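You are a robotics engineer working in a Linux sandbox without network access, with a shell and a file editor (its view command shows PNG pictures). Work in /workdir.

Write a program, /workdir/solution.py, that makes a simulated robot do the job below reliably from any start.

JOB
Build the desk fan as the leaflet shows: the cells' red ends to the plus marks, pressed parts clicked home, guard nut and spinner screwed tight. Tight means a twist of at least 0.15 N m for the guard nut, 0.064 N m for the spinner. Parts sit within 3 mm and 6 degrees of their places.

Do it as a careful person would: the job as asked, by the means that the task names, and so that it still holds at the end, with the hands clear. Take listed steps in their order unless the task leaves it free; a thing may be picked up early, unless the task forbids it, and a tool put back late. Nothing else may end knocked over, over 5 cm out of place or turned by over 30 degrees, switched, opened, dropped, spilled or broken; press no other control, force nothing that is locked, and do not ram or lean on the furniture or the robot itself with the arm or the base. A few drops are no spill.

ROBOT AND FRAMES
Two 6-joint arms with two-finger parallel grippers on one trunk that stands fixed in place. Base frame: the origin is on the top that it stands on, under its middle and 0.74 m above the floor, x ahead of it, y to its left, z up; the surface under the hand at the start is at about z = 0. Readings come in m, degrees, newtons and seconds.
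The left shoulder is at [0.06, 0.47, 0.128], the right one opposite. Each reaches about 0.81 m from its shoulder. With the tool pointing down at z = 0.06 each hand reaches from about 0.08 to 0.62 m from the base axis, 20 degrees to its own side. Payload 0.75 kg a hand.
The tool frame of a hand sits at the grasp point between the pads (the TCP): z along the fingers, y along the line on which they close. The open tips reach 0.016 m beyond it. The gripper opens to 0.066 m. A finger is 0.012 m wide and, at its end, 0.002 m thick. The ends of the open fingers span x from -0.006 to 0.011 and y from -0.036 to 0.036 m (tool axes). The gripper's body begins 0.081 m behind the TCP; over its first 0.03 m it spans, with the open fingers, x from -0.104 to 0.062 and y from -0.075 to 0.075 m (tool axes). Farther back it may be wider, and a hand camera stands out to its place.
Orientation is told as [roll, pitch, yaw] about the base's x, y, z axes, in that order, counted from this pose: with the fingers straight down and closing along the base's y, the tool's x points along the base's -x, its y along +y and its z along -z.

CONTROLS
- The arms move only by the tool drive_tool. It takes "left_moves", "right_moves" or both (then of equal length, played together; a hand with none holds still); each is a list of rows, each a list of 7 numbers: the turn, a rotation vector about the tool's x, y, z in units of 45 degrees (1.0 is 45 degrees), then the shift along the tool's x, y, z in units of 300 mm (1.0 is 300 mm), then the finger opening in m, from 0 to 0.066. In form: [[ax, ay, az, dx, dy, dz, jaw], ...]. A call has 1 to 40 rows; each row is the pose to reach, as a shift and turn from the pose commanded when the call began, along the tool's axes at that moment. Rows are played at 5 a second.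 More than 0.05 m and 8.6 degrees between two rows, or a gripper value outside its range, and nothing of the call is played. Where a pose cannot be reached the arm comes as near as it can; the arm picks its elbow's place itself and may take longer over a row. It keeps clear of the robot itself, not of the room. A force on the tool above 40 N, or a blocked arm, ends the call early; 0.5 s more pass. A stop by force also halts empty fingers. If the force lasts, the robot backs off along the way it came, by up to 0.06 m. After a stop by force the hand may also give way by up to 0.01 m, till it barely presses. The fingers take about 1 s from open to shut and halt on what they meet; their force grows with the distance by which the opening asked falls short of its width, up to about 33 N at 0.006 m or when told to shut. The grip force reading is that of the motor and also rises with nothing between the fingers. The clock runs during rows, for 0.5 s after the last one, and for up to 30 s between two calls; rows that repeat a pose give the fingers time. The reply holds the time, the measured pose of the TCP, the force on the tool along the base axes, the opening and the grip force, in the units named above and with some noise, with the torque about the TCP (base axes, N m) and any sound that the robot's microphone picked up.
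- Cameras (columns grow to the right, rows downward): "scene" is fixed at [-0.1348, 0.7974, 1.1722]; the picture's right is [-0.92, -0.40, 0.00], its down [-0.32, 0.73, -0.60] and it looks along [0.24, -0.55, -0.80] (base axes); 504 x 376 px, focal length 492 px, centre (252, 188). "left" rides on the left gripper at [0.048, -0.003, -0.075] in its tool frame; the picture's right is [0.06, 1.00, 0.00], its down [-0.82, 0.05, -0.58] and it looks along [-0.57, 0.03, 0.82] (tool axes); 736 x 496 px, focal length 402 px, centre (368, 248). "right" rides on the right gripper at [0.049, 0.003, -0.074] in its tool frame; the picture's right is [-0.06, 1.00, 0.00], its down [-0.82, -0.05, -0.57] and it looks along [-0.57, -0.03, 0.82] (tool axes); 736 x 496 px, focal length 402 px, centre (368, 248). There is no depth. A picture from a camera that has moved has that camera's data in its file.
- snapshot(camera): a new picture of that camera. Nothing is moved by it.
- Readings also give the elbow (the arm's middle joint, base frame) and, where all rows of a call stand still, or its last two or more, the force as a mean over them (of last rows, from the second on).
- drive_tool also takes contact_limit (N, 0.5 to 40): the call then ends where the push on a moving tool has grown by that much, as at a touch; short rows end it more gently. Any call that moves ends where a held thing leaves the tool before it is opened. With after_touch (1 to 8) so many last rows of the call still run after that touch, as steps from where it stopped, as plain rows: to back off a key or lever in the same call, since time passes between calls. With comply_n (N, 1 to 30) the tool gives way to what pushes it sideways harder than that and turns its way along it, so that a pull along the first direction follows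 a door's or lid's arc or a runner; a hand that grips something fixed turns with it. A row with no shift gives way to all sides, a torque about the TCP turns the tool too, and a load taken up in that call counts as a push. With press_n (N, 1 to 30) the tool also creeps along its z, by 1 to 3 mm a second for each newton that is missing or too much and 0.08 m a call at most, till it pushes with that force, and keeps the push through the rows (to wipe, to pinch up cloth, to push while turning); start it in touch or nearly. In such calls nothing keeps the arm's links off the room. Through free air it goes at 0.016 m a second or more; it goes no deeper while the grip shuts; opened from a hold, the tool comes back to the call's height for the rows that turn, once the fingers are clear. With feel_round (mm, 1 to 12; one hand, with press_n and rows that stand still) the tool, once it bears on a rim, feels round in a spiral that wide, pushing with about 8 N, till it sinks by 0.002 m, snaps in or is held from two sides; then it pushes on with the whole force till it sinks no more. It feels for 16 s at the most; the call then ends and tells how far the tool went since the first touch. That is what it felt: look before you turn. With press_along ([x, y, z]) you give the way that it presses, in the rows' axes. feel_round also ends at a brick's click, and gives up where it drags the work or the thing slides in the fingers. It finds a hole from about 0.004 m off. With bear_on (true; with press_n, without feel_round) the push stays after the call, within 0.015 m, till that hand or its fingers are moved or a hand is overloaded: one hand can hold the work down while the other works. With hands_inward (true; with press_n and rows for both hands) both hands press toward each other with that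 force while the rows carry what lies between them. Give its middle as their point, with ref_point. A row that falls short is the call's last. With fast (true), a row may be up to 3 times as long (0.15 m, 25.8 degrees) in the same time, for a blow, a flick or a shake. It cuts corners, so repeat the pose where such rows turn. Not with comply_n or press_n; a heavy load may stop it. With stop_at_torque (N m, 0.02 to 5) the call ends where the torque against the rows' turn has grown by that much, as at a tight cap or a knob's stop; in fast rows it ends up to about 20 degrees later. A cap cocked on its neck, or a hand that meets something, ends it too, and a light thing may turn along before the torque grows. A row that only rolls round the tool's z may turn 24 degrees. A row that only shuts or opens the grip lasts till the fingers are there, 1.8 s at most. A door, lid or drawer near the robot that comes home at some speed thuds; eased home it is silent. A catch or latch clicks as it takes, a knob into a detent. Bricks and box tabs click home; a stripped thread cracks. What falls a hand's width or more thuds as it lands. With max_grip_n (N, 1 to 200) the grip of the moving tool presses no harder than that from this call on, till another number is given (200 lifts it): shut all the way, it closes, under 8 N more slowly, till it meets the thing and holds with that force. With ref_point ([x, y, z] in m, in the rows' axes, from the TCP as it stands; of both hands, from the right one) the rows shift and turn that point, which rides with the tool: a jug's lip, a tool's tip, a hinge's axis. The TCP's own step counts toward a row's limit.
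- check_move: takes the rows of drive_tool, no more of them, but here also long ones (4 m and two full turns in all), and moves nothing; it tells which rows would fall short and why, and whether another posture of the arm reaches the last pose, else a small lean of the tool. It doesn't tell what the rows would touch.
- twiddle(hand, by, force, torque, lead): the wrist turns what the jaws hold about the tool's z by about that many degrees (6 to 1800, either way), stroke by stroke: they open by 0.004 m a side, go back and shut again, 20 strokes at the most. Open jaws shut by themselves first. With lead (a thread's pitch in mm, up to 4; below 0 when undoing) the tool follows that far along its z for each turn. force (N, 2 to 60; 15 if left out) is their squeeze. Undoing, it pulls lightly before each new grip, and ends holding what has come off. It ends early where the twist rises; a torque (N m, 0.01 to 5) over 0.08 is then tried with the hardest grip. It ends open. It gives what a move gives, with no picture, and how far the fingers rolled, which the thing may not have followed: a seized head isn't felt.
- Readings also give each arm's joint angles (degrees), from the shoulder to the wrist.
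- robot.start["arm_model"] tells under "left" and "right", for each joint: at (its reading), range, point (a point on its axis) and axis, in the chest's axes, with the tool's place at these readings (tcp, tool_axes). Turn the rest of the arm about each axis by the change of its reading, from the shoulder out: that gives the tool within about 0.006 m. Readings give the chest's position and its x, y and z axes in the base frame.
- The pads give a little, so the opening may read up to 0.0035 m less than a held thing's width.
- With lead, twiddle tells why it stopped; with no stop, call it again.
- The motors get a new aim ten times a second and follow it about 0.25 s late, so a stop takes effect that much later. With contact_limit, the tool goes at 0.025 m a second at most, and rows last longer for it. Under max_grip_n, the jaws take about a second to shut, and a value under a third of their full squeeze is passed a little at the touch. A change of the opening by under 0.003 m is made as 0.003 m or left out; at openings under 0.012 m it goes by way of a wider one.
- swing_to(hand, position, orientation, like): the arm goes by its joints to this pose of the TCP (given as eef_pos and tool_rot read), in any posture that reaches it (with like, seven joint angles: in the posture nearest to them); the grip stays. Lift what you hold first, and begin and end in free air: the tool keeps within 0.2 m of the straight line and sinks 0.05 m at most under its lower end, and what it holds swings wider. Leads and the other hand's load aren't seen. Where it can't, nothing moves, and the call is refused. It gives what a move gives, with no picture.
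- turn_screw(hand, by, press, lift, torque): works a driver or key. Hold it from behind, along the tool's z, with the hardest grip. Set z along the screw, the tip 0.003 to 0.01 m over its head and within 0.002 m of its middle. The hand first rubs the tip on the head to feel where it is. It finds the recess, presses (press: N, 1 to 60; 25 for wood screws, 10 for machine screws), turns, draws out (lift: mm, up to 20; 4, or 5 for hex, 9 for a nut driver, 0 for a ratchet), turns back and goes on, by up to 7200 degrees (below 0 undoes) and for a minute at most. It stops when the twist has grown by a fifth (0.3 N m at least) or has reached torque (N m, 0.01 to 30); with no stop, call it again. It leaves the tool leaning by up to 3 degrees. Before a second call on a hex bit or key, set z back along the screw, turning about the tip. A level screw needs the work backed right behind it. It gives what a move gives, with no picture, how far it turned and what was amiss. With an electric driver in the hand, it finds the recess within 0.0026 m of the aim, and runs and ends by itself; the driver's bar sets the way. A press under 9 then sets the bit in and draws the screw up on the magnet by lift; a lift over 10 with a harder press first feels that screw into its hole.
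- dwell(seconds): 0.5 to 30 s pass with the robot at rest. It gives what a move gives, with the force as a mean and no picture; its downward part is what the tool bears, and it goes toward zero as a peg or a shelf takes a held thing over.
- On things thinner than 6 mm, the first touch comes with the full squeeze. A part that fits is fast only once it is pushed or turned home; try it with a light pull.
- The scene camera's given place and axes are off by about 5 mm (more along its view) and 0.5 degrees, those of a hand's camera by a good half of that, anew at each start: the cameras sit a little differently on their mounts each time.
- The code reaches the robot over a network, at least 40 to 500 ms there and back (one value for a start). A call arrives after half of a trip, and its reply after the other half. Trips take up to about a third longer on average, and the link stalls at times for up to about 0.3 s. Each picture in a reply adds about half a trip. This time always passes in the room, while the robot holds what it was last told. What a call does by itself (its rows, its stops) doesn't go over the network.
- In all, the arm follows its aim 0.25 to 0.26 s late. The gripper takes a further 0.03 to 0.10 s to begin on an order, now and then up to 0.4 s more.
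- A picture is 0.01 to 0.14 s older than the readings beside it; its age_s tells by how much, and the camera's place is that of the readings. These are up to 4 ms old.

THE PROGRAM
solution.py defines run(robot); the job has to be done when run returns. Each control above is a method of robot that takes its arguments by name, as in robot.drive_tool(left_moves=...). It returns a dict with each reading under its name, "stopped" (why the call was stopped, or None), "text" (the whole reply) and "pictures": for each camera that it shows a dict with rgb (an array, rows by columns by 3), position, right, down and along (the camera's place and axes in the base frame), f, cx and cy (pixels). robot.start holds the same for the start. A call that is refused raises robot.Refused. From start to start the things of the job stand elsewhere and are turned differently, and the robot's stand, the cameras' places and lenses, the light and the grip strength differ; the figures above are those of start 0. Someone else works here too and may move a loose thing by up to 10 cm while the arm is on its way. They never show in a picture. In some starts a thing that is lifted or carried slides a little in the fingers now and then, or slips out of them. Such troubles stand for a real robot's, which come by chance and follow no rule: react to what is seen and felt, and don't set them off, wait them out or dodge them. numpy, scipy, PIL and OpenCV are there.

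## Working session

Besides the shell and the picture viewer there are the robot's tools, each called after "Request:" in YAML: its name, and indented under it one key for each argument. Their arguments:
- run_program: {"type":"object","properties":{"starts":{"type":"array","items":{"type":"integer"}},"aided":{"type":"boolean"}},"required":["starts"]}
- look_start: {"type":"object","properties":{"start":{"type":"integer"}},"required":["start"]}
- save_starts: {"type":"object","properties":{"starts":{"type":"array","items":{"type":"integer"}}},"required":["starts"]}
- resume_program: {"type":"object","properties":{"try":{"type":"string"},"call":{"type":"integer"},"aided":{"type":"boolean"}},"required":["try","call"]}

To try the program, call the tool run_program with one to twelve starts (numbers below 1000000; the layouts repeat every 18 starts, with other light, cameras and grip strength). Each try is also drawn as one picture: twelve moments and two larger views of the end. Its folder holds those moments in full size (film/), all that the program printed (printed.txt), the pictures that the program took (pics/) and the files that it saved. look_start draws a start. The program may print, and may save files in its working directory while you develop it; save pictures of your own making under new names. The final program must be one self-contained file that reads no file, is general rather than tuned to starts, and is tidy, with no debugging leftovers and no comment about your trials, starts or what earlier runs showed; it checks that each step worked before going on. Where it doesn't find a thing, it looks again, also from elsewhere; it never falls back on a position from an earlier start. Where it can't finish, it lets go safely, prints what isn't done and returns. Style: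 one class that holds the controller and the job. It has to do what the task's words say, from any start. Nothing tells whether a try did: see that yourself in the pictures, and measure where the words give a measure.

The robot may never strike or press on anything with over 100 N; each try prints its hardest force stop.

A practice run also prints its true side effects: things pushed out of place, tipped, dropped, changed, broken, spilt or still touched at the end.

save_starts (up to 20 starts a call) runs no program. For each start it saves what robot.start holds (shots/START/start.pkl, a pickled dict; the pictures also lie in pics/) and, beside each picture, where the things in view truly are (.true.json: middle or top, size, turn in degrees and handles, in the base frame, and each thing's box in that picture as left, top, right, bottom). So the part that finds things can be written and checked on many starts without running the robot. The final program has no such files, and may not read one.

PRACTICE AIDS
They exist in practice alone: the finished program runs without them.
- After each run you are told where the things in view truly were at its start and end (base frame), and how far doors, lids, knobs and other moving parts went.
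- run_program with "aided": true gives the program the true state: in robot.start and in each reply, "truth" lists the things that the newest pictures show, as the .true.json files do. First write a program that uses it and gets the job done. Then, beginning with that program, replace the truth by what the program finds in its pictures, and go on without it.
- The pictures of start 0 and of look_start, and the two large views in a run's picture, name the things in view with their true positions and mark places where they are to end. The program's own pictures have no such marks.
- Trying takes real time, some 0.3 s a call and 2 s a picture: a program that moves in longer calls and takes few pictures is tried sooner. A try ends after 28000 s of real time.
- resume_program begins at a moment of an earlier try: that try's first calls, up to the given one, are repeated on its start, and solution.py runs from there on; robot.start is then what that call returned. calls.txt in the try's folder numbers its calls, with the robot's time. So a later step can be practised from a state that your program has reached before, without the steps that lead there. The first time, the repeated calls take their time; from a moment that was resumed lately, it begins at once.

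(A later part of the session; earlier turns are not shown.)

```bash
cd /workdir && ls -la src dev && wc -l src/* dev/*.py && cat dev/build.sh
```

```text
dev:
total 356
drwxr-xr-x 2 agent agent  4096 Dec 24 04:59 .
drwxr-xr-x 9 agent agent  4096 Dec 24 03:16 ..
-rw-r--r-- 1 agent agent  8627 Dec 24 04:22 aided.py
-rwxr-xr-x 1 agent agent   258 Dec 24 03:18 build.sh
-rw-r--r-- 1 agent agent  9031 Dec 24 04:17 bundle.pkl
-rw-r--r-- 1 agent agent  2999 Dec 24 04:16 bundle.py
-rw-r--r-- 1 agent agent 95825 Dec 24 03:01 calib.pkl
-rw-r--r-- 1 agent agent   833 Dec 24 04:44 colstat.py
-rw-r--r-- 1 agent agent  2209 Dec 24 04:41 cover.py
-rw-r--r-- 1 agent agent   376 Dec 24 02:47 crop.py
-rw-r--r-- 1 agent agent  1338 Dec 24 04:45 det.py
-rw-r--r-- 1 agent agent   402 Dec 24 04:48 det2.py
-rw-r--r-- 1 agent agent   647 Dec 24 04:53 det3.py
-rw-r--r-- 1 agent agent  1605 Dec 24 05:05 det4.py
-rw-r--r-- 1 agent agent  2774 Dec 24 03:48 devkit.py
-rw-r--r-- 1 agent agent   578 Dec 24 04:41 e1.py
-rw-r--r-- 1 agent agent   559 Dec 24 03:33 e2.py
-rw-r--r-- 1 agent agent   914 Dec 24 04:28 e3.py
-rw-r--r-- 1 agent agent  1007 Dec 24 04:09 e4.py
-rw-r--r-- 1 agent agent   860 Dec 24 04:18 e5.py
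-rw-r--r-- 1 agent agent  7026 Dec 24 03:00 footposes.pkl
-rw-r--r-- 1 agent agent  2111 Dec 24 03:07 lay.py
-rw-r--r-- 1 agent agent 35213 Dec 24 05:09 m1.png
-rw-r--r-- 1 agent agent 31846 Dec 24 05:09 m2.png
-rw-r--r-- 1 agent agent  5514 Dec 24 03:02 models.py
-rw-r--r-- 1 agent agent   819 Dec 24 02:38 mont.py
-rw-r--r-- 1 agent agent  1014 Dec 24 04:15 nv.py
-rw-r--r-- 1 agent agent  3854 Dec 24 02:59 pfit.py
-rw-r--r-- 1 agent agent  3964 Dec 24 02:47 probe_lib.py
-rw-r--r-- 1 agent agent   527 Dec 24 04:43 seg.py
-rw-r--r-- 1 agent agent   654 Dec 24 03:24 show.py
-rw-r--r-- 1 agent agent   849 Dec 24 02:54 t1.py
-rw-r--r-- 1 agent agent  1077 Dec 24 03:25 t10.py
-rw-r--r-- 1 agent agent  1390 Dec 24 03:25 t11.py
-rw-r--r-- 1 agent agent  2047 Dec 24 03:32 t12.py
-rw-r--r-- 1 agent agent   557 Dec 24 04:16 t13.py
-rw-r--r-- 1 agent agent   634 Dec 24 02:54 t2.py
-rw-r--r-- 1 agent agent  1507 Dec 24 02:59 t3.py
-rw-r--r-- 1 agent agent   706 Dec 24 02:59 t4.py
-rw-r--r-- 1 agent agent  1026 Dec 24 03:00 t5.py
-rw-r--r-- 1 agent agent  1635 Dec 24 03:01 t6.py
-rw-r--r-- 1 agent agent   879 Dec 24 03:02 t7.py
-rw-r--r-- 1 agent agent   330 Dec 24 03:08 t8.py
-rw-r--r-- 1 agent agent  1618 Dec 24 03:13 t9.py
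-rw-r--r-- 1 agent agent  2814 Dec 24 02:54 vis.py

src:
total 92
drwxr-xr-x 2 agent agent  4096 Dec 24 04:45 .
drwxr-xr-x 9 agent agent  4096 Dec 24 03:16 ..
-rw-r--r-- 1 agent agent  2664 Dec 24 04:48 10_geometry.py
-rw-r--r-- 1 agent agent  7284 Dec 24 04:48 20_solids.py
-rw-r--r-- 1 agent agent  9188 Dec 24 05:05 30_parts.py
-rw-r--r-- 1 agent agent 12697 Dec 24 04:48 40_vision.py
-rw-r--r-- 1 agent agent  8924 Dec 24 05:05 45_search.py
-rw-r--r-- 1 agent agent 10089 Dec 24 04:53 50_arm.py
-rw-r--r-- 1 agent agent 20030 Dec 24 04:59 60_builder.py
   115 src/10_geometry.py
   144 src/20_solids.py
   188 src/30_parts.py
   228 src/40_vision.py
   177 src/45_search.py
   196 src/50_arm.py
   372 src/60_builder.py
   122 dev/aided.py
    46 dev/bundle.py
    14 dev/colstat.py
    35 dev/cover.py
     6 dev/crop.py
    21 dev/det.py
     9 dev/det2.py
     8 dev/det3.py
    20 dev/det4.py
    38 dev/devkit.py
    11 dev/e1.py
    12 dev/e2.py
    18 dev/e3.py
    15 dev/e4.py
    15 dev/e5.py
    31 dev/lay.py
    73 dev/models.py
    15 dev/mont.py
    11 dev/nv.py
    58 dev/pfit.py
    65 dev/probe_lib.py
     8 dev/seg.py
    10 dev/show.py
    14 dev/t1.py
    17 dev/t10.py
    28 dev/t11.py
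    33 dev/t12.py
    10 dev/t13.py
    10 dev/t2.py
    28 dev/t3.py
    10 dev/t4.py
    12 dev/t5.py
    28 dev/t6.py
    13 dev/t7.py
     9 dev/t8.py
    29 dev/t9.py
    44 dev/vis.py
  2366 total
#!/bin/bash
# usage: build.sh [dev files...]
cd /workdir
if [ -n "$1" ]; then (cat src/[1-6]*.py dev/devkit.py; for f in "$@"; do cat dev/$f; done) > solution.py; else cat src/[1-7]*.py > solution.py; fi
python -m py_compile solution.py && wc -l solution.py
```

```bash
cd /workdir && cat src/10_geometry.py src/20_solids.py src/30_parts.py
```

```text
"""Builds the desk fan with two arms, guided by the hand cameras.

Lengths are in mm and angles in degrees, unless a name says otherwise. A pose is a 4 x 4 matrix.
"""
from types import SimpleNamespace

import cv2
import numpy as np
from scipy.spatial import ConvexHull
from scipy.spatial.transform import Rotation

# ---------------------------------------------------------------- poses

UP = np.array([0.0, 0.0, 1.0])


def pose(rot=None, at=(0, 0, 0)):
    out = np.eye(4)
    if rot is not None:
        out[:3, :3] = rot
    out[:3, 3] = at
    return out


def shift(x=0.0, y=0.0, z=0.0):
    return pose(at=(x, y, z))


def spin(vector):
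    """The turn given by a rotation vector."""
    return pose(cv2.Rodrigues(np.radians(np.asarray(vector, float)))[0])


def rot_x(angle):
    return spin((angle, 0, 0))


def rot_y(angle):
    return spin((0, angle, 0))


def rot_z(angle):
    return spin((0, 0, angle))


def inverse(t):
    return pose(t[:3, :3].T, -t[:3, :3].T @ t[:3, 3])


def carry(t, points):
    return np.asarray(points, float) @ t[:3, :3].T + t[:3, 3]


def turn_of(t):
    axis = np.array([t[2, 1] - t[1, 2], t[0, 2] - t[2, 0], t[1, 0] - t[0, 1]]) / 2
    cosine = (t[0, 0] + t[1, 1] + t[2, 2] - 1) / 2
    if cosine < -0.99:
        return np.degrees(Rotation.from_matrix(t[:3, :3]).as_rotvec())
    return np.degrees(axis / np.sinc(np.arctan2(norm(axis), cosine) / np.pi))


def twist_of(t):
    """A pose as six numbers: its shift and its rotation vector."""
    return np.concatenate([t[:3, 3], turn_of(t)])


def from_twist(six):
    return pose(spin(six[3:])[:3, :3], six[:3])


def yaw_of(t):
    return np.degrees(np.arctan2(t[1, 0] - t[0, 1], t[0, 0] + t[1, 1]))


def bearing(vector):
    return np.degrees(np.arctan2(vector[1], vector[0]))


def tilt_of(t):
    return np.degrees(np.arccos(np.clip(t[2, 2], -1, 1)))


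def adjoint(t):
    """Carries a small twist from the frame t to the frame in which t is given."""
    out, (x, y, z) = np.zeros((6, 6)), np.radians(t[:3, 3])
    out[:3, :3] = out[3:, 3:] = t[:3, :3]
    out[:3, 3:] = np.array([[0, -z, y], [z, 0, -x], [-y, x, 0]]) @ t[:3, :3]
    return out


def upright(t, z=0.0):
    return shift(*t[:2, 3], z) @ rot_z(yaw_of(t))


def raised(t, height):
    return shift(z=height) @ t


def wrap(angle, period=360.0):
    return (angle + period / 2) % period - period / 2


def unit(vectors):
    vectors = np.asarray(vectors, float)
    return vectors / np.maximum(np.linalg.norm(vectors, axis=-1, keepdims=True), 1e-9)


def ramp(value, zero, one):
    return np.clip((value - zero) / (one - zero), 0, 1)


def norm(vector):
    return float(np.linalg.norm(vector))


# ---------------------------------------------------------------- solids
# A shape holds what a camera can see of a thing (edge samples, limbs of round faces) and what
# hides other things (convex hulls, tubes). An edge sample is a row of: point, tangent, the normals
# of the two faces that meet there, 1 if it shows as a crease, and the colour.

ANY, PALE, DARK, BLUE, RED, TEAL, ORANGE, MAT = range(8)
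SAMPLE_STEP = 1.0


def shape(*pieces, edges=(), limbs=(), hulls=(), tubes=()):
    def stack(own, name, width):
        return np.vstack([np.reshape(own, (-1, width))] + [getattr(p, name) for p in pieces])
    edges = stack(edges, "edges", 14)
    middle = (edges[:, :3].min(0) + edges[:, :3].max(0)) / 2 if len(edges) else np.zeros(3)
    return SimpleNamespace(edges=edges, limbs=stack(limbs, "limbs", 7), tubes=stack(tubes, "tubes", 6),
                           hulls=list(hulls) + [h for p in pieces for h in p.hulls], middle=middle,
                           size=np.linalg.norm(edges[:, :3] - middle, axis=1).max(initial=0))


def placed(piece, t):
    """The piece at another pose. Round faces and tubes only stand a pose that keeps z."""
    edges, limbs, tubes = piece.edges.copy(), piece.limbs.copy(), piece.tubes.copy()
    edges[:, :3] = carry(t, edges[:, :3])
    edges[:, 3:12] = (edges[:, 3:12].reshape(-1, 3) @ t[:3, :3].T).reshape(-1, 9)
    for rows, heights in ((limbs, [3, 5]), (tubes, [4, 5])):
        rows[:, :2] = rows[:, :2] @ t[:2, :2].T + t[:2, 3]
        rows[:, heights] += t[2, 3]
    return shape(edges=edges, limbs=limbs, tubes=tubes, hulls=[h @ inverse(t) for h in piece.hulls])


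def repeated(piece, count):
    return shape(*[placed(piece, rot_z(360 * k / count)) for k in range(count)])


def line(start, end, normal_a=UP, normal_b=UP, colour=PALE, crease=True):
    start, end = np.array(start, float), np.array(end, float)
    count = max(1, int(norm(end - start) / SAMPLE_STEP))
    along = (np.arange(count)[:, None] + 0.5) / count
    rest = np.r_[unit(end - start), unit(normal_a), unit(normal_b), crease, colour]
    return shape(edges=np.c_[start + along * (end - start), np.tile(rest, (count, 1))])


def rectangle(x0, x1, y0, y1, z):
    return [(x0, y0, z), (x1, y0, z), (x1, y1, z), (x0, y1, z)]


def outline(corners, colour=ANY):
    """The border of a flat mark that faces up."""
    return shape(*[line(a, b, colour=colour) for a, b in zip(corners, corners[1:] + corners[:1])])


def opening(x0, x1, y0, y1, z, slope=90.0, above=0.0):
    """The rim of a rectangular hole whose walls fall at `slope` below it and at `above` over it."""
    corners = np.array(rectangle(x0, x1, y0, y1, z), float)
    sides = []
    for a, b in zip(corners, np.roll(corners, -1, 0)):
        inward = np.cross(UP, unit(b - a))
        upper, lower = (UP * np.cos(s) + inward * np.sin(s) for s in np.radians([above, slope]))
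        sides.append(line(a, b, upper, lower))
    return shape(*sides)


def solid(points, colour=PALE, seen=True, hides=True):
    """The convex hull of the points."""
    hull = ConvexHull(np.array(points, float))
    sides = []
    for face, (corners, others) in enumerate(zip(hull.simplices, hull.neighbors)):
        for k, other in enumerate(others):
            a, b = hull.equations[face, :3], hull.equations[other, :3]
            if seen and other > face and a @ b < 0.9999:
                sides.append(line(*hull.points[np.delete(corners, k)], a, b, colour, a @ b < 0.88))
    planes = np.unique(np.round(hull.equations, 4), axis=0)
    return shape(*sides, hulls=[planes] if hides else [])


def box(x0, x1, y0, y1, z0, z1, **look):
    return solid(rectangle(x0, x1, y0, y1, z0) + rectangle(x0, x1, y0, y1, z1), **look)


def lathe(profile, colour=PALE, hides=True):
    """A body of revolution about z. The (radius, z) profile runs up its outside."""
    profile = np.array(profile, float)
    steps = unit(np.diff(profile, axis=0))
    normals = np.c_[steps[:, 1], -steps[:, 0]]
    rings, limbs, tubes = [], [], []
    for (radius, z), a, b in zip(profile[1:-1], normals[:-1], normals[1:]):
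        angle = np.linspace(0, 2 * np.pi, max(8, int(2 * np.pi * radius / SAMPLE_STEP)), endpoint=False)
        c, s, one = np.cos(angle), np.sin(angle), np.ones_like(angle)
        rings.append(np.c_[radius * c, radius * s, z * one, -s, c, 0 * one, a[0] * c, a[0] * s, a[1] * one,
                           b[0] * c, b[0] * s, b[1] * one, (a @ b < 0.88) * one, colour * one])
    bore = profile[:, 0].min()
    for low, high, normal in zip(profile[:-1], profile[1:], normals):
        if normal[0] > 0.3:
            limbs.append([0, 0, *low, *high, colour])
            if hides:
                tubes.append([0, 0, bore, min(low[0], high[0]), low[1], high[1]])
    return shape(edges=np.vstack(rings), limbs=limbs, tubes=tubes)


def limb_samples(limbs, eye):
    """Edge samples along the lines where the round faces turn away from the eye."""
    rows = [np.zeros((0, 14))]
    for x, y, r0, z0, r1, z1, colour in limbs:
        length = np.hypot(r1 - r0, z1 - z0)
        outward, upward = (z1 - z0) / length, (r0 - r1) / length
        cosine = (r0 - upward * (eye[2] - z0) / outward) / max(np.hypot(eye[0] - x, eye[1] - y), 1e-6)
        if abs(cosine) >= 1 or length < SAMPLE_STEP:
            continue
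        along = ((np.arange(int(length / SAMPLE_STEP)) + 0.5) / int(length / SAMPLE_STEP))[:, None]
        for sign in (-1, 1):
            angle = np.arctan2(eye[1] - y, eye[0] - x) + sign * np.arccos(cosine)
            radial = np.array([np.cos(angle), np.sin(angle), 0])
            low, high = (x, y, z0) + r0 * radial, (x, y, z1) + r1 * radial
            normal, toward = outward * radial + upward * UP, 0.01 * unit(eye - low)
            rest = np.r_[unit(high - low), normal + toward, normal - toward, 0, colour]
            rows.append(np.c_[low + along * (high - low), np.tile(rest, (len(along), 1))])
    return np.vstack(rows)


def hidden(piece, points, eye, grow=-0.15):
    """Which of the points the piece, grown by a margin, hides from the eye."""
    rays = eye - points
    covered = np.zeros(len(points), bool)
    toward = eye - piece.middle
    if not len(points) or toward @ toward - (unit(rays) @ toward).max() ** 2 > (piece.size + 5) ** 2:
        return covered
    for planes in piece.hulls:
        start = planes[:, :3] @ points.T + planes[:, 3:] - grow
        rate = planes[:, :3] @ rays.T
        cross = -start / np.where(np.abs(rate) < 1e-9, 1e-9, rate)
        enter = np.where(rate <= -1e-9, cross, 0).max(0)
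        leave = np.where(rate > -1e-9, cross, 1).min(0)
        covered |= np.maximum(enter, 0) < np.minimum(leave, 1)
    rise = np.where(np.abs(rays[:, 2]) < 1e-9, 1e-9, rays[:, 2])
    flat = np.maximum((rays[:, :2] ** 2).sum(1), 1e-9)
    for x, y, inner, outer, z0, z1 in piece.tubes:
        ends = np.clip(np.sort([(z0 - grow - points[:, 2]) / rise, (z1 + grow - points[:, 2]) / rise], 0), 0, 1)
        start = points[:, :2] - (x, y)
        nearest = np.clip(-(start * rays[:, :2]).sum(1) / flat, *ends)
        first, last, least = (np.hypot(*(start + t[:, None] * rays[:, :2]).T) for t in (*ends, nearest))
        covered |= (ends[0] < ends[1]) & (least < outer + grow) & (np.maximum(first, last) > inner - grow)
    return covered


# ---------------------------------------------------------------- the kit
# Each part's frame has its origin under its middle and z up, as it stands on the mat and in the fan.

def rounded(half_x, half_y, corner, z):
    return [(sx * (half_x - corner + corner * np.cos(a)), sy * (half_y - corner + corner * np.sin(a)), z)
            for sx in (1, -1) for sy in (1, -1) for a in np.linspace(0, np.pi / 2, 6)]


def trimmed(piece, keep):
    """The piece with only those edge samples for which keep(x, y, z) holds."""
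    piece.edges = piece.edges[keep(*piece.edges[:, :3].T)]
    return piece


def post(*steps, colour=PALE, base=0.0):
    """Round steps of (radius, top), one upon the other."""
    profile = [(0, base)]
    for radius, top in steps:
        profile += [(radius, profile[-1][1]), (radius, top)]
    return lathe(profile + [(0, profile[-1][1])], colour)


def ring(inner, outer, z0, z1, colour=PALE):
    return lathe([(inner, z0 + 1), (inner, z0), (outer, z0), (outer, z1), (inner, z1), (inner, z0 + 1)], colour)


def puck(radius, height, chamfer, colour):
    return lathe([(0, 0), (radius, 0), (radius, height - chamfer), (radius - chamfer, height), (0, height)], colour)


def foot_shape():
    top = 19.6
    plate = solid(rounded(62.0, 68.0, 10.3, 2.2) + rounded(62.0, 68.0, 10.3, top), hides=False)
    walls = [box(*b, 2, top, seen=False) for b in
             ((-62, -37.8, -58, 58), (37.8, 62, -58, 58), (-52, 52, -68, -57.3), (-52, 52, -2.6, 68))]
    marks = [outline(rectangle(x0, x1, y - half, y + half, 8.7))
             for y in (-43.4, -16.4) for x0, x1, half in ((2.6, 21.3, 6.9), (-18.0, -6.9, 1.1))]
    socket = shape(box(-16.2, 16.2, -12.2, 12.2, top, 33.5, hides=False), opening(-11.2, 11.2, -7.2, 7.2, 32.0, 90, 50),
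                   repeated(shape(box(11.2, 16.2, -12.2, 12.2, top, 33, seen=False),
                                  box(-16.2, 16.2, 7.2, 12.2, top, 33, seen=False)), 2))
    return shape(plate, *walls, opening(-37.8, 37.8, -57.3, -2.6, top), *marks, placed(socket, shift(0, 33.0)),
                 placed(post((2.8, 28.7), base=top, colour=ANY), shift(48.0, 54.0)))


def cell_shape():
    def barrel(x0, x1, colour):
        angles = np.linspace(0, 2 * np.pi, 28, endpoint=False)
        return solid([(x, 9.0 * np.cos(a), 9.0 + 9.0 * np.sin(a)) for x in (x0, x1) for a in angles], colour)
    band = 23.4
    red = barrel(band, 31.4, RED)
    red.edges[red.edges[:, 0] < band + 1e-3, 13] = ANY
    return shape(trimmed(barrel(-31.8, band, BLUE), lambda x, y, z: x < band - 1e-3), red)


def lid_shape():
    return box(-39.7, 39.7, -29.3, 29.3, 4.6, 18.0)


def yoke_shape():
    low, high, fork = 14.8, 21.3, 45.7
    prongs = [trimmed(box(26.9, 34.9, *sorted((4.2 * s, 10.9 * s)), fork, 58.6), lambda x, y, z: z > fork + 1e-3)
              for s in (1, -1)]
    arm = trimmed(box(26.9, 34.9, -10.9, 10.9, high, fork),
                  lambda x, y, z: ((z < fork - 1e-3) | (np.abs(y) < 4)) & ((z > high + 1e-3) | (x < 28)))
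    bar = trimmed(box(-34.9, 34.9, -10.9, 10.9, low, high), lambda x, y, z: (z < high - 1e-3) | (np.abs(x) < 26))
    return shape(box(-11.2, 11.2, -6.7, 6.7, 0, low), bar, repeated(shape(arm, *prongs), 2))


def pod_shape():
    return shape(lathe([(0, 0), (22.3, 0), (25.9, 8.5), (25.9, 43.5), (24.9, 44.4), (0, 44.4)]),
                 repeated(box(25, 36.9, -4.0, 4.0, 19.4, 28.5), 2), box(-11.0, 11.0, -14.0, 14.0, 44.4, 46.3),
                 post((10.8, 58.3), base=46.3), post((2.5, 87.4), base=58.3, colour=ANY))


def back_guard_shape():
    ear = shape(trimmed(box(65, 84.7, -8.9, 8.9, 27.0, 31.7), lambda x, y, z: x > 66),
                placed(post((3.5, 35.2), (2.5, 43.7), base=31.7), shift(76.9)))
    return shape(ring(62.7, 66.0, 15.6, 31.7), lathe([(15, 0), (26.7, 0), (26.7, 2.7), (15, 2.7)]),
                 opening(-11.2, 11.2, -14.2, 14.2, 2.7), repeated(ear, 2))


def front_guard_shape():
    return shape(ring(62.9, 66.1, 0, 12.0), post((19.0, 35.3), (4.7, 40.6), base=23.9),
                 repeated(placed(ring(3.7, 8.6, 0, 4.0), shift(77.0)), 2))


def propeller_shape():
    corners = np.array([(10.3, 10.1, 1.1), (29.2, 39.0, 0.9), (20.9, 50.4, 3.8), (9.0, 55.1, 6.3), (-4.0, 55.7, 8.4),
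                        (-16.8, 53.2, 10.1), (-28.0, 46.8, 11.1), (-34.6, 34.6, 12.0), (-29.1, 34.5, 11.8),
                        (-20.0, 29.1, 11.9), (-13.5, 21.8, 11.8), (-6.9, 11.8, 11.9)])
    blade = [line(a, b, *(unit(np.cross(b - a, UP)) / 50 + s * UP for s in (1, -1)), TEAL)
             for a, b in zip(corners, corners[1:])]
    return shape(lathe([(2.5, 19), (2.5, 0), (14.0, 0), (14.0, 19.7), (2.5, 19.7), (2.5, 19)], TEAL),
                 repeated(shape(*blade), 3))


def knob_shape():
    return puck(11.0, 13.8, 1.2, DARK)


def nut_shape():
    return lathe([(11.4, 1), (11.4, 0), (19.1, 0), (19.1, 11.0), (12.3, 11.0), (11.4, 9.7), (11.4, 1)])


def spinner_shape():
    return puck(11.1, 16.3, 1.3, PALE)


def clip_shape():
    return puck(7.5, 14.0, 1.2, ORANGE)


def cap_shape():
    return puck(19.1, 10.2, 1.2, TEAL)


def block(half_x, half_y, top, corner=0.0, at=(0, 0)):
    """A bound of something, for keeping clear of it: an upright prism with round corners."""
    return [*at, half_x, half_y, corner, top]


def disc(radius, top, at=(0, 0)):
    return block(radius, radius, top, radius, at)


def grip(width, z, yaw=0.0, at=(0, 0), centred=False):
    """A way to hold a part: how wide it is there, and where the middle of the finger tips lies."""
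    tips = shift(*at, z) @ rot_z(yaw) @ DOWN
    return SimpleNamespace(width=width, tips=tips @ shift(PAD_X if centred else 0))


def grips(width, z, yaws, **more):
    return [grip(width, z, yaw, **more) for yaw in yaws]


def kind(piece, colour, blocks, period, holds, seats=(), entry=0.0, push=0.0):
    """What is known of a kind of part.

    period: the turn after which it looks the same (0 if round); seats: its poses in the foot's frame;
    entry: how far over its seat it first meets the fan; push: the force in N that takes it home."""
    blocks = np.array(blocks, float)
    radius = (np.hypot(*(np.abs(blocks[:, :2]) + blocks[:, 2:4] - blocks[:, 4:5]).T) + blocks[:, 4]).max()
    return SimpleNamespace(shape=piece, colour=colour, blocks=blocks, period=period, grips=holds, seats=seats,
                           entry=entry, push=push, height=blocks[:, 5].max(), radius=radius, core=blocks[0, 2:4].min(), probes=[])


DOWN = np.diag([-1.0, 1.0, -1.0, 1.0])
PAD_X, TIP_Z = 3.0, 17.0
ALL_ROUND = range(0, 360, 20)
AXIS = shift(0, 33)
KIT = {
    "foot": kind(foot_shape(), PALE, [block(62, 68, 20, 10), block(17, 13, 34, at=(0, 33)), disc(4, 30, (48, 54))], 360,
                 grips(24.4, 23, (0, 180), at=(0, 33))),
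    "cell": kind(cell_shape(), BLUE, [block(33, 9.2, 18)], 360, grips(18.2, 7, (0, 180)),
                 [shift(0, -43.45, 9), shift(0, -16.45, 9)], 10, 20),
    "lid": kind(lid_shape(), PALE, [block(40, 29.5, 19)], 180, grips(59, 10, (0, 180)),
                [shift(0, -30, 15)], 7, 20),
    "knob": kind(knob_shape(), DARK, [disc(11, 14)], 0, grips(22, 6, ALL_ROUND),
                 [shift(48, 54, 22)], 10, 20),
    "yoke": kind(yoke_shape(), PALE, [block(35, 11, 59)], 180, grips(21.6, 15, (0, 180)),
                 [AXIS @ shift(z=21)], 16, 20),
    "pod": kind(pod_shape(), PALE, [disc(26, 45), block(37, 4, 27), disc(11, 88)], 180, grips(52, 28, (0, 180)),
                [AXIS @ shift(z=48.3)], 15, 20),
    "back guard": kind(back_guard_shape(), PALE, [disc(66, 32), block(85, 9, 45)], 180,
                       [grip(3.2, 20, yaw, (0, y)) for yaw in (0, 180) for y in (-64.4, 64.4)],
                       [AXIS @ shift(z=92.5)], 15, 0),
    "nut": kind(nut_shape(), PALE, [disc(19, 11)], 0, grips(38, 4, ALL_ROUND, centred=True),
                [AXIS @ shift(z=95.3)], 12, 0),
    "propeller": kind(propeller_shape(), TEAL, [disc(16, 20), disc(57, 13)], 120, grips(28, 12.5, range(52, 360, 60)),
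                      [AXIS @ shift(z=109)], 28, 0),
    "spinner": kind(spinner_shape(), PALE, [disc(11, 16)], 0, grips(22, 6, ALL_ROUND, centred=True),
                    [AXIS @ shift(z=128.8)], 8, 0),
    "front guard": kind(front_guard_shape(), PALE, [disc(66, 30), disc(19, 42), block(86, 9, 5)], 180,
                        grips(37.8, 30, ALL_ROUND), [AXIS @ shift(z=124.2)], 14, 0),
    "clip": kind(clip_shape(), ORANGE, [disc(7.5, 14)], 0, grips(15, 6, ALL_ROUND),
                 [AXIS @ shift(77, 0, 129.6), AXIS @ shift(-77, 0, 129.6)], 8, 15),
    "cap": kind(cap_shape(), TEAL, [disc(19, 10)], 0, grips(38, 3.5, ALL_ROUND),
                [AXIS @ shift(z=160.0)], 7, 15),
}
for name, probes in {"foot": [((x, y, 8.7), RED) for x, y in ((6, -47.5), (18, -12.3))], "lid": [((0, 0, 18), PALE)],
                     "knob": [((0, 4, 14), DARK)], "spinner": [((0, 0, 16), PALE)], "cap": [((0, 0, 10), TEAL)],
                     "cell": [((27.5, 0, 16), RED), ((-24, 0, 16), BLUE)],
                     "back guard": [((0, 0, 1), MAT)], "front guard": [((0, 10, 35), PALE)]}.items():
    KIT[name].probes = probes
for name, sort in KIT.items():
    sort.name, sort.count = name, max(len(sort.seats), 1)
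```

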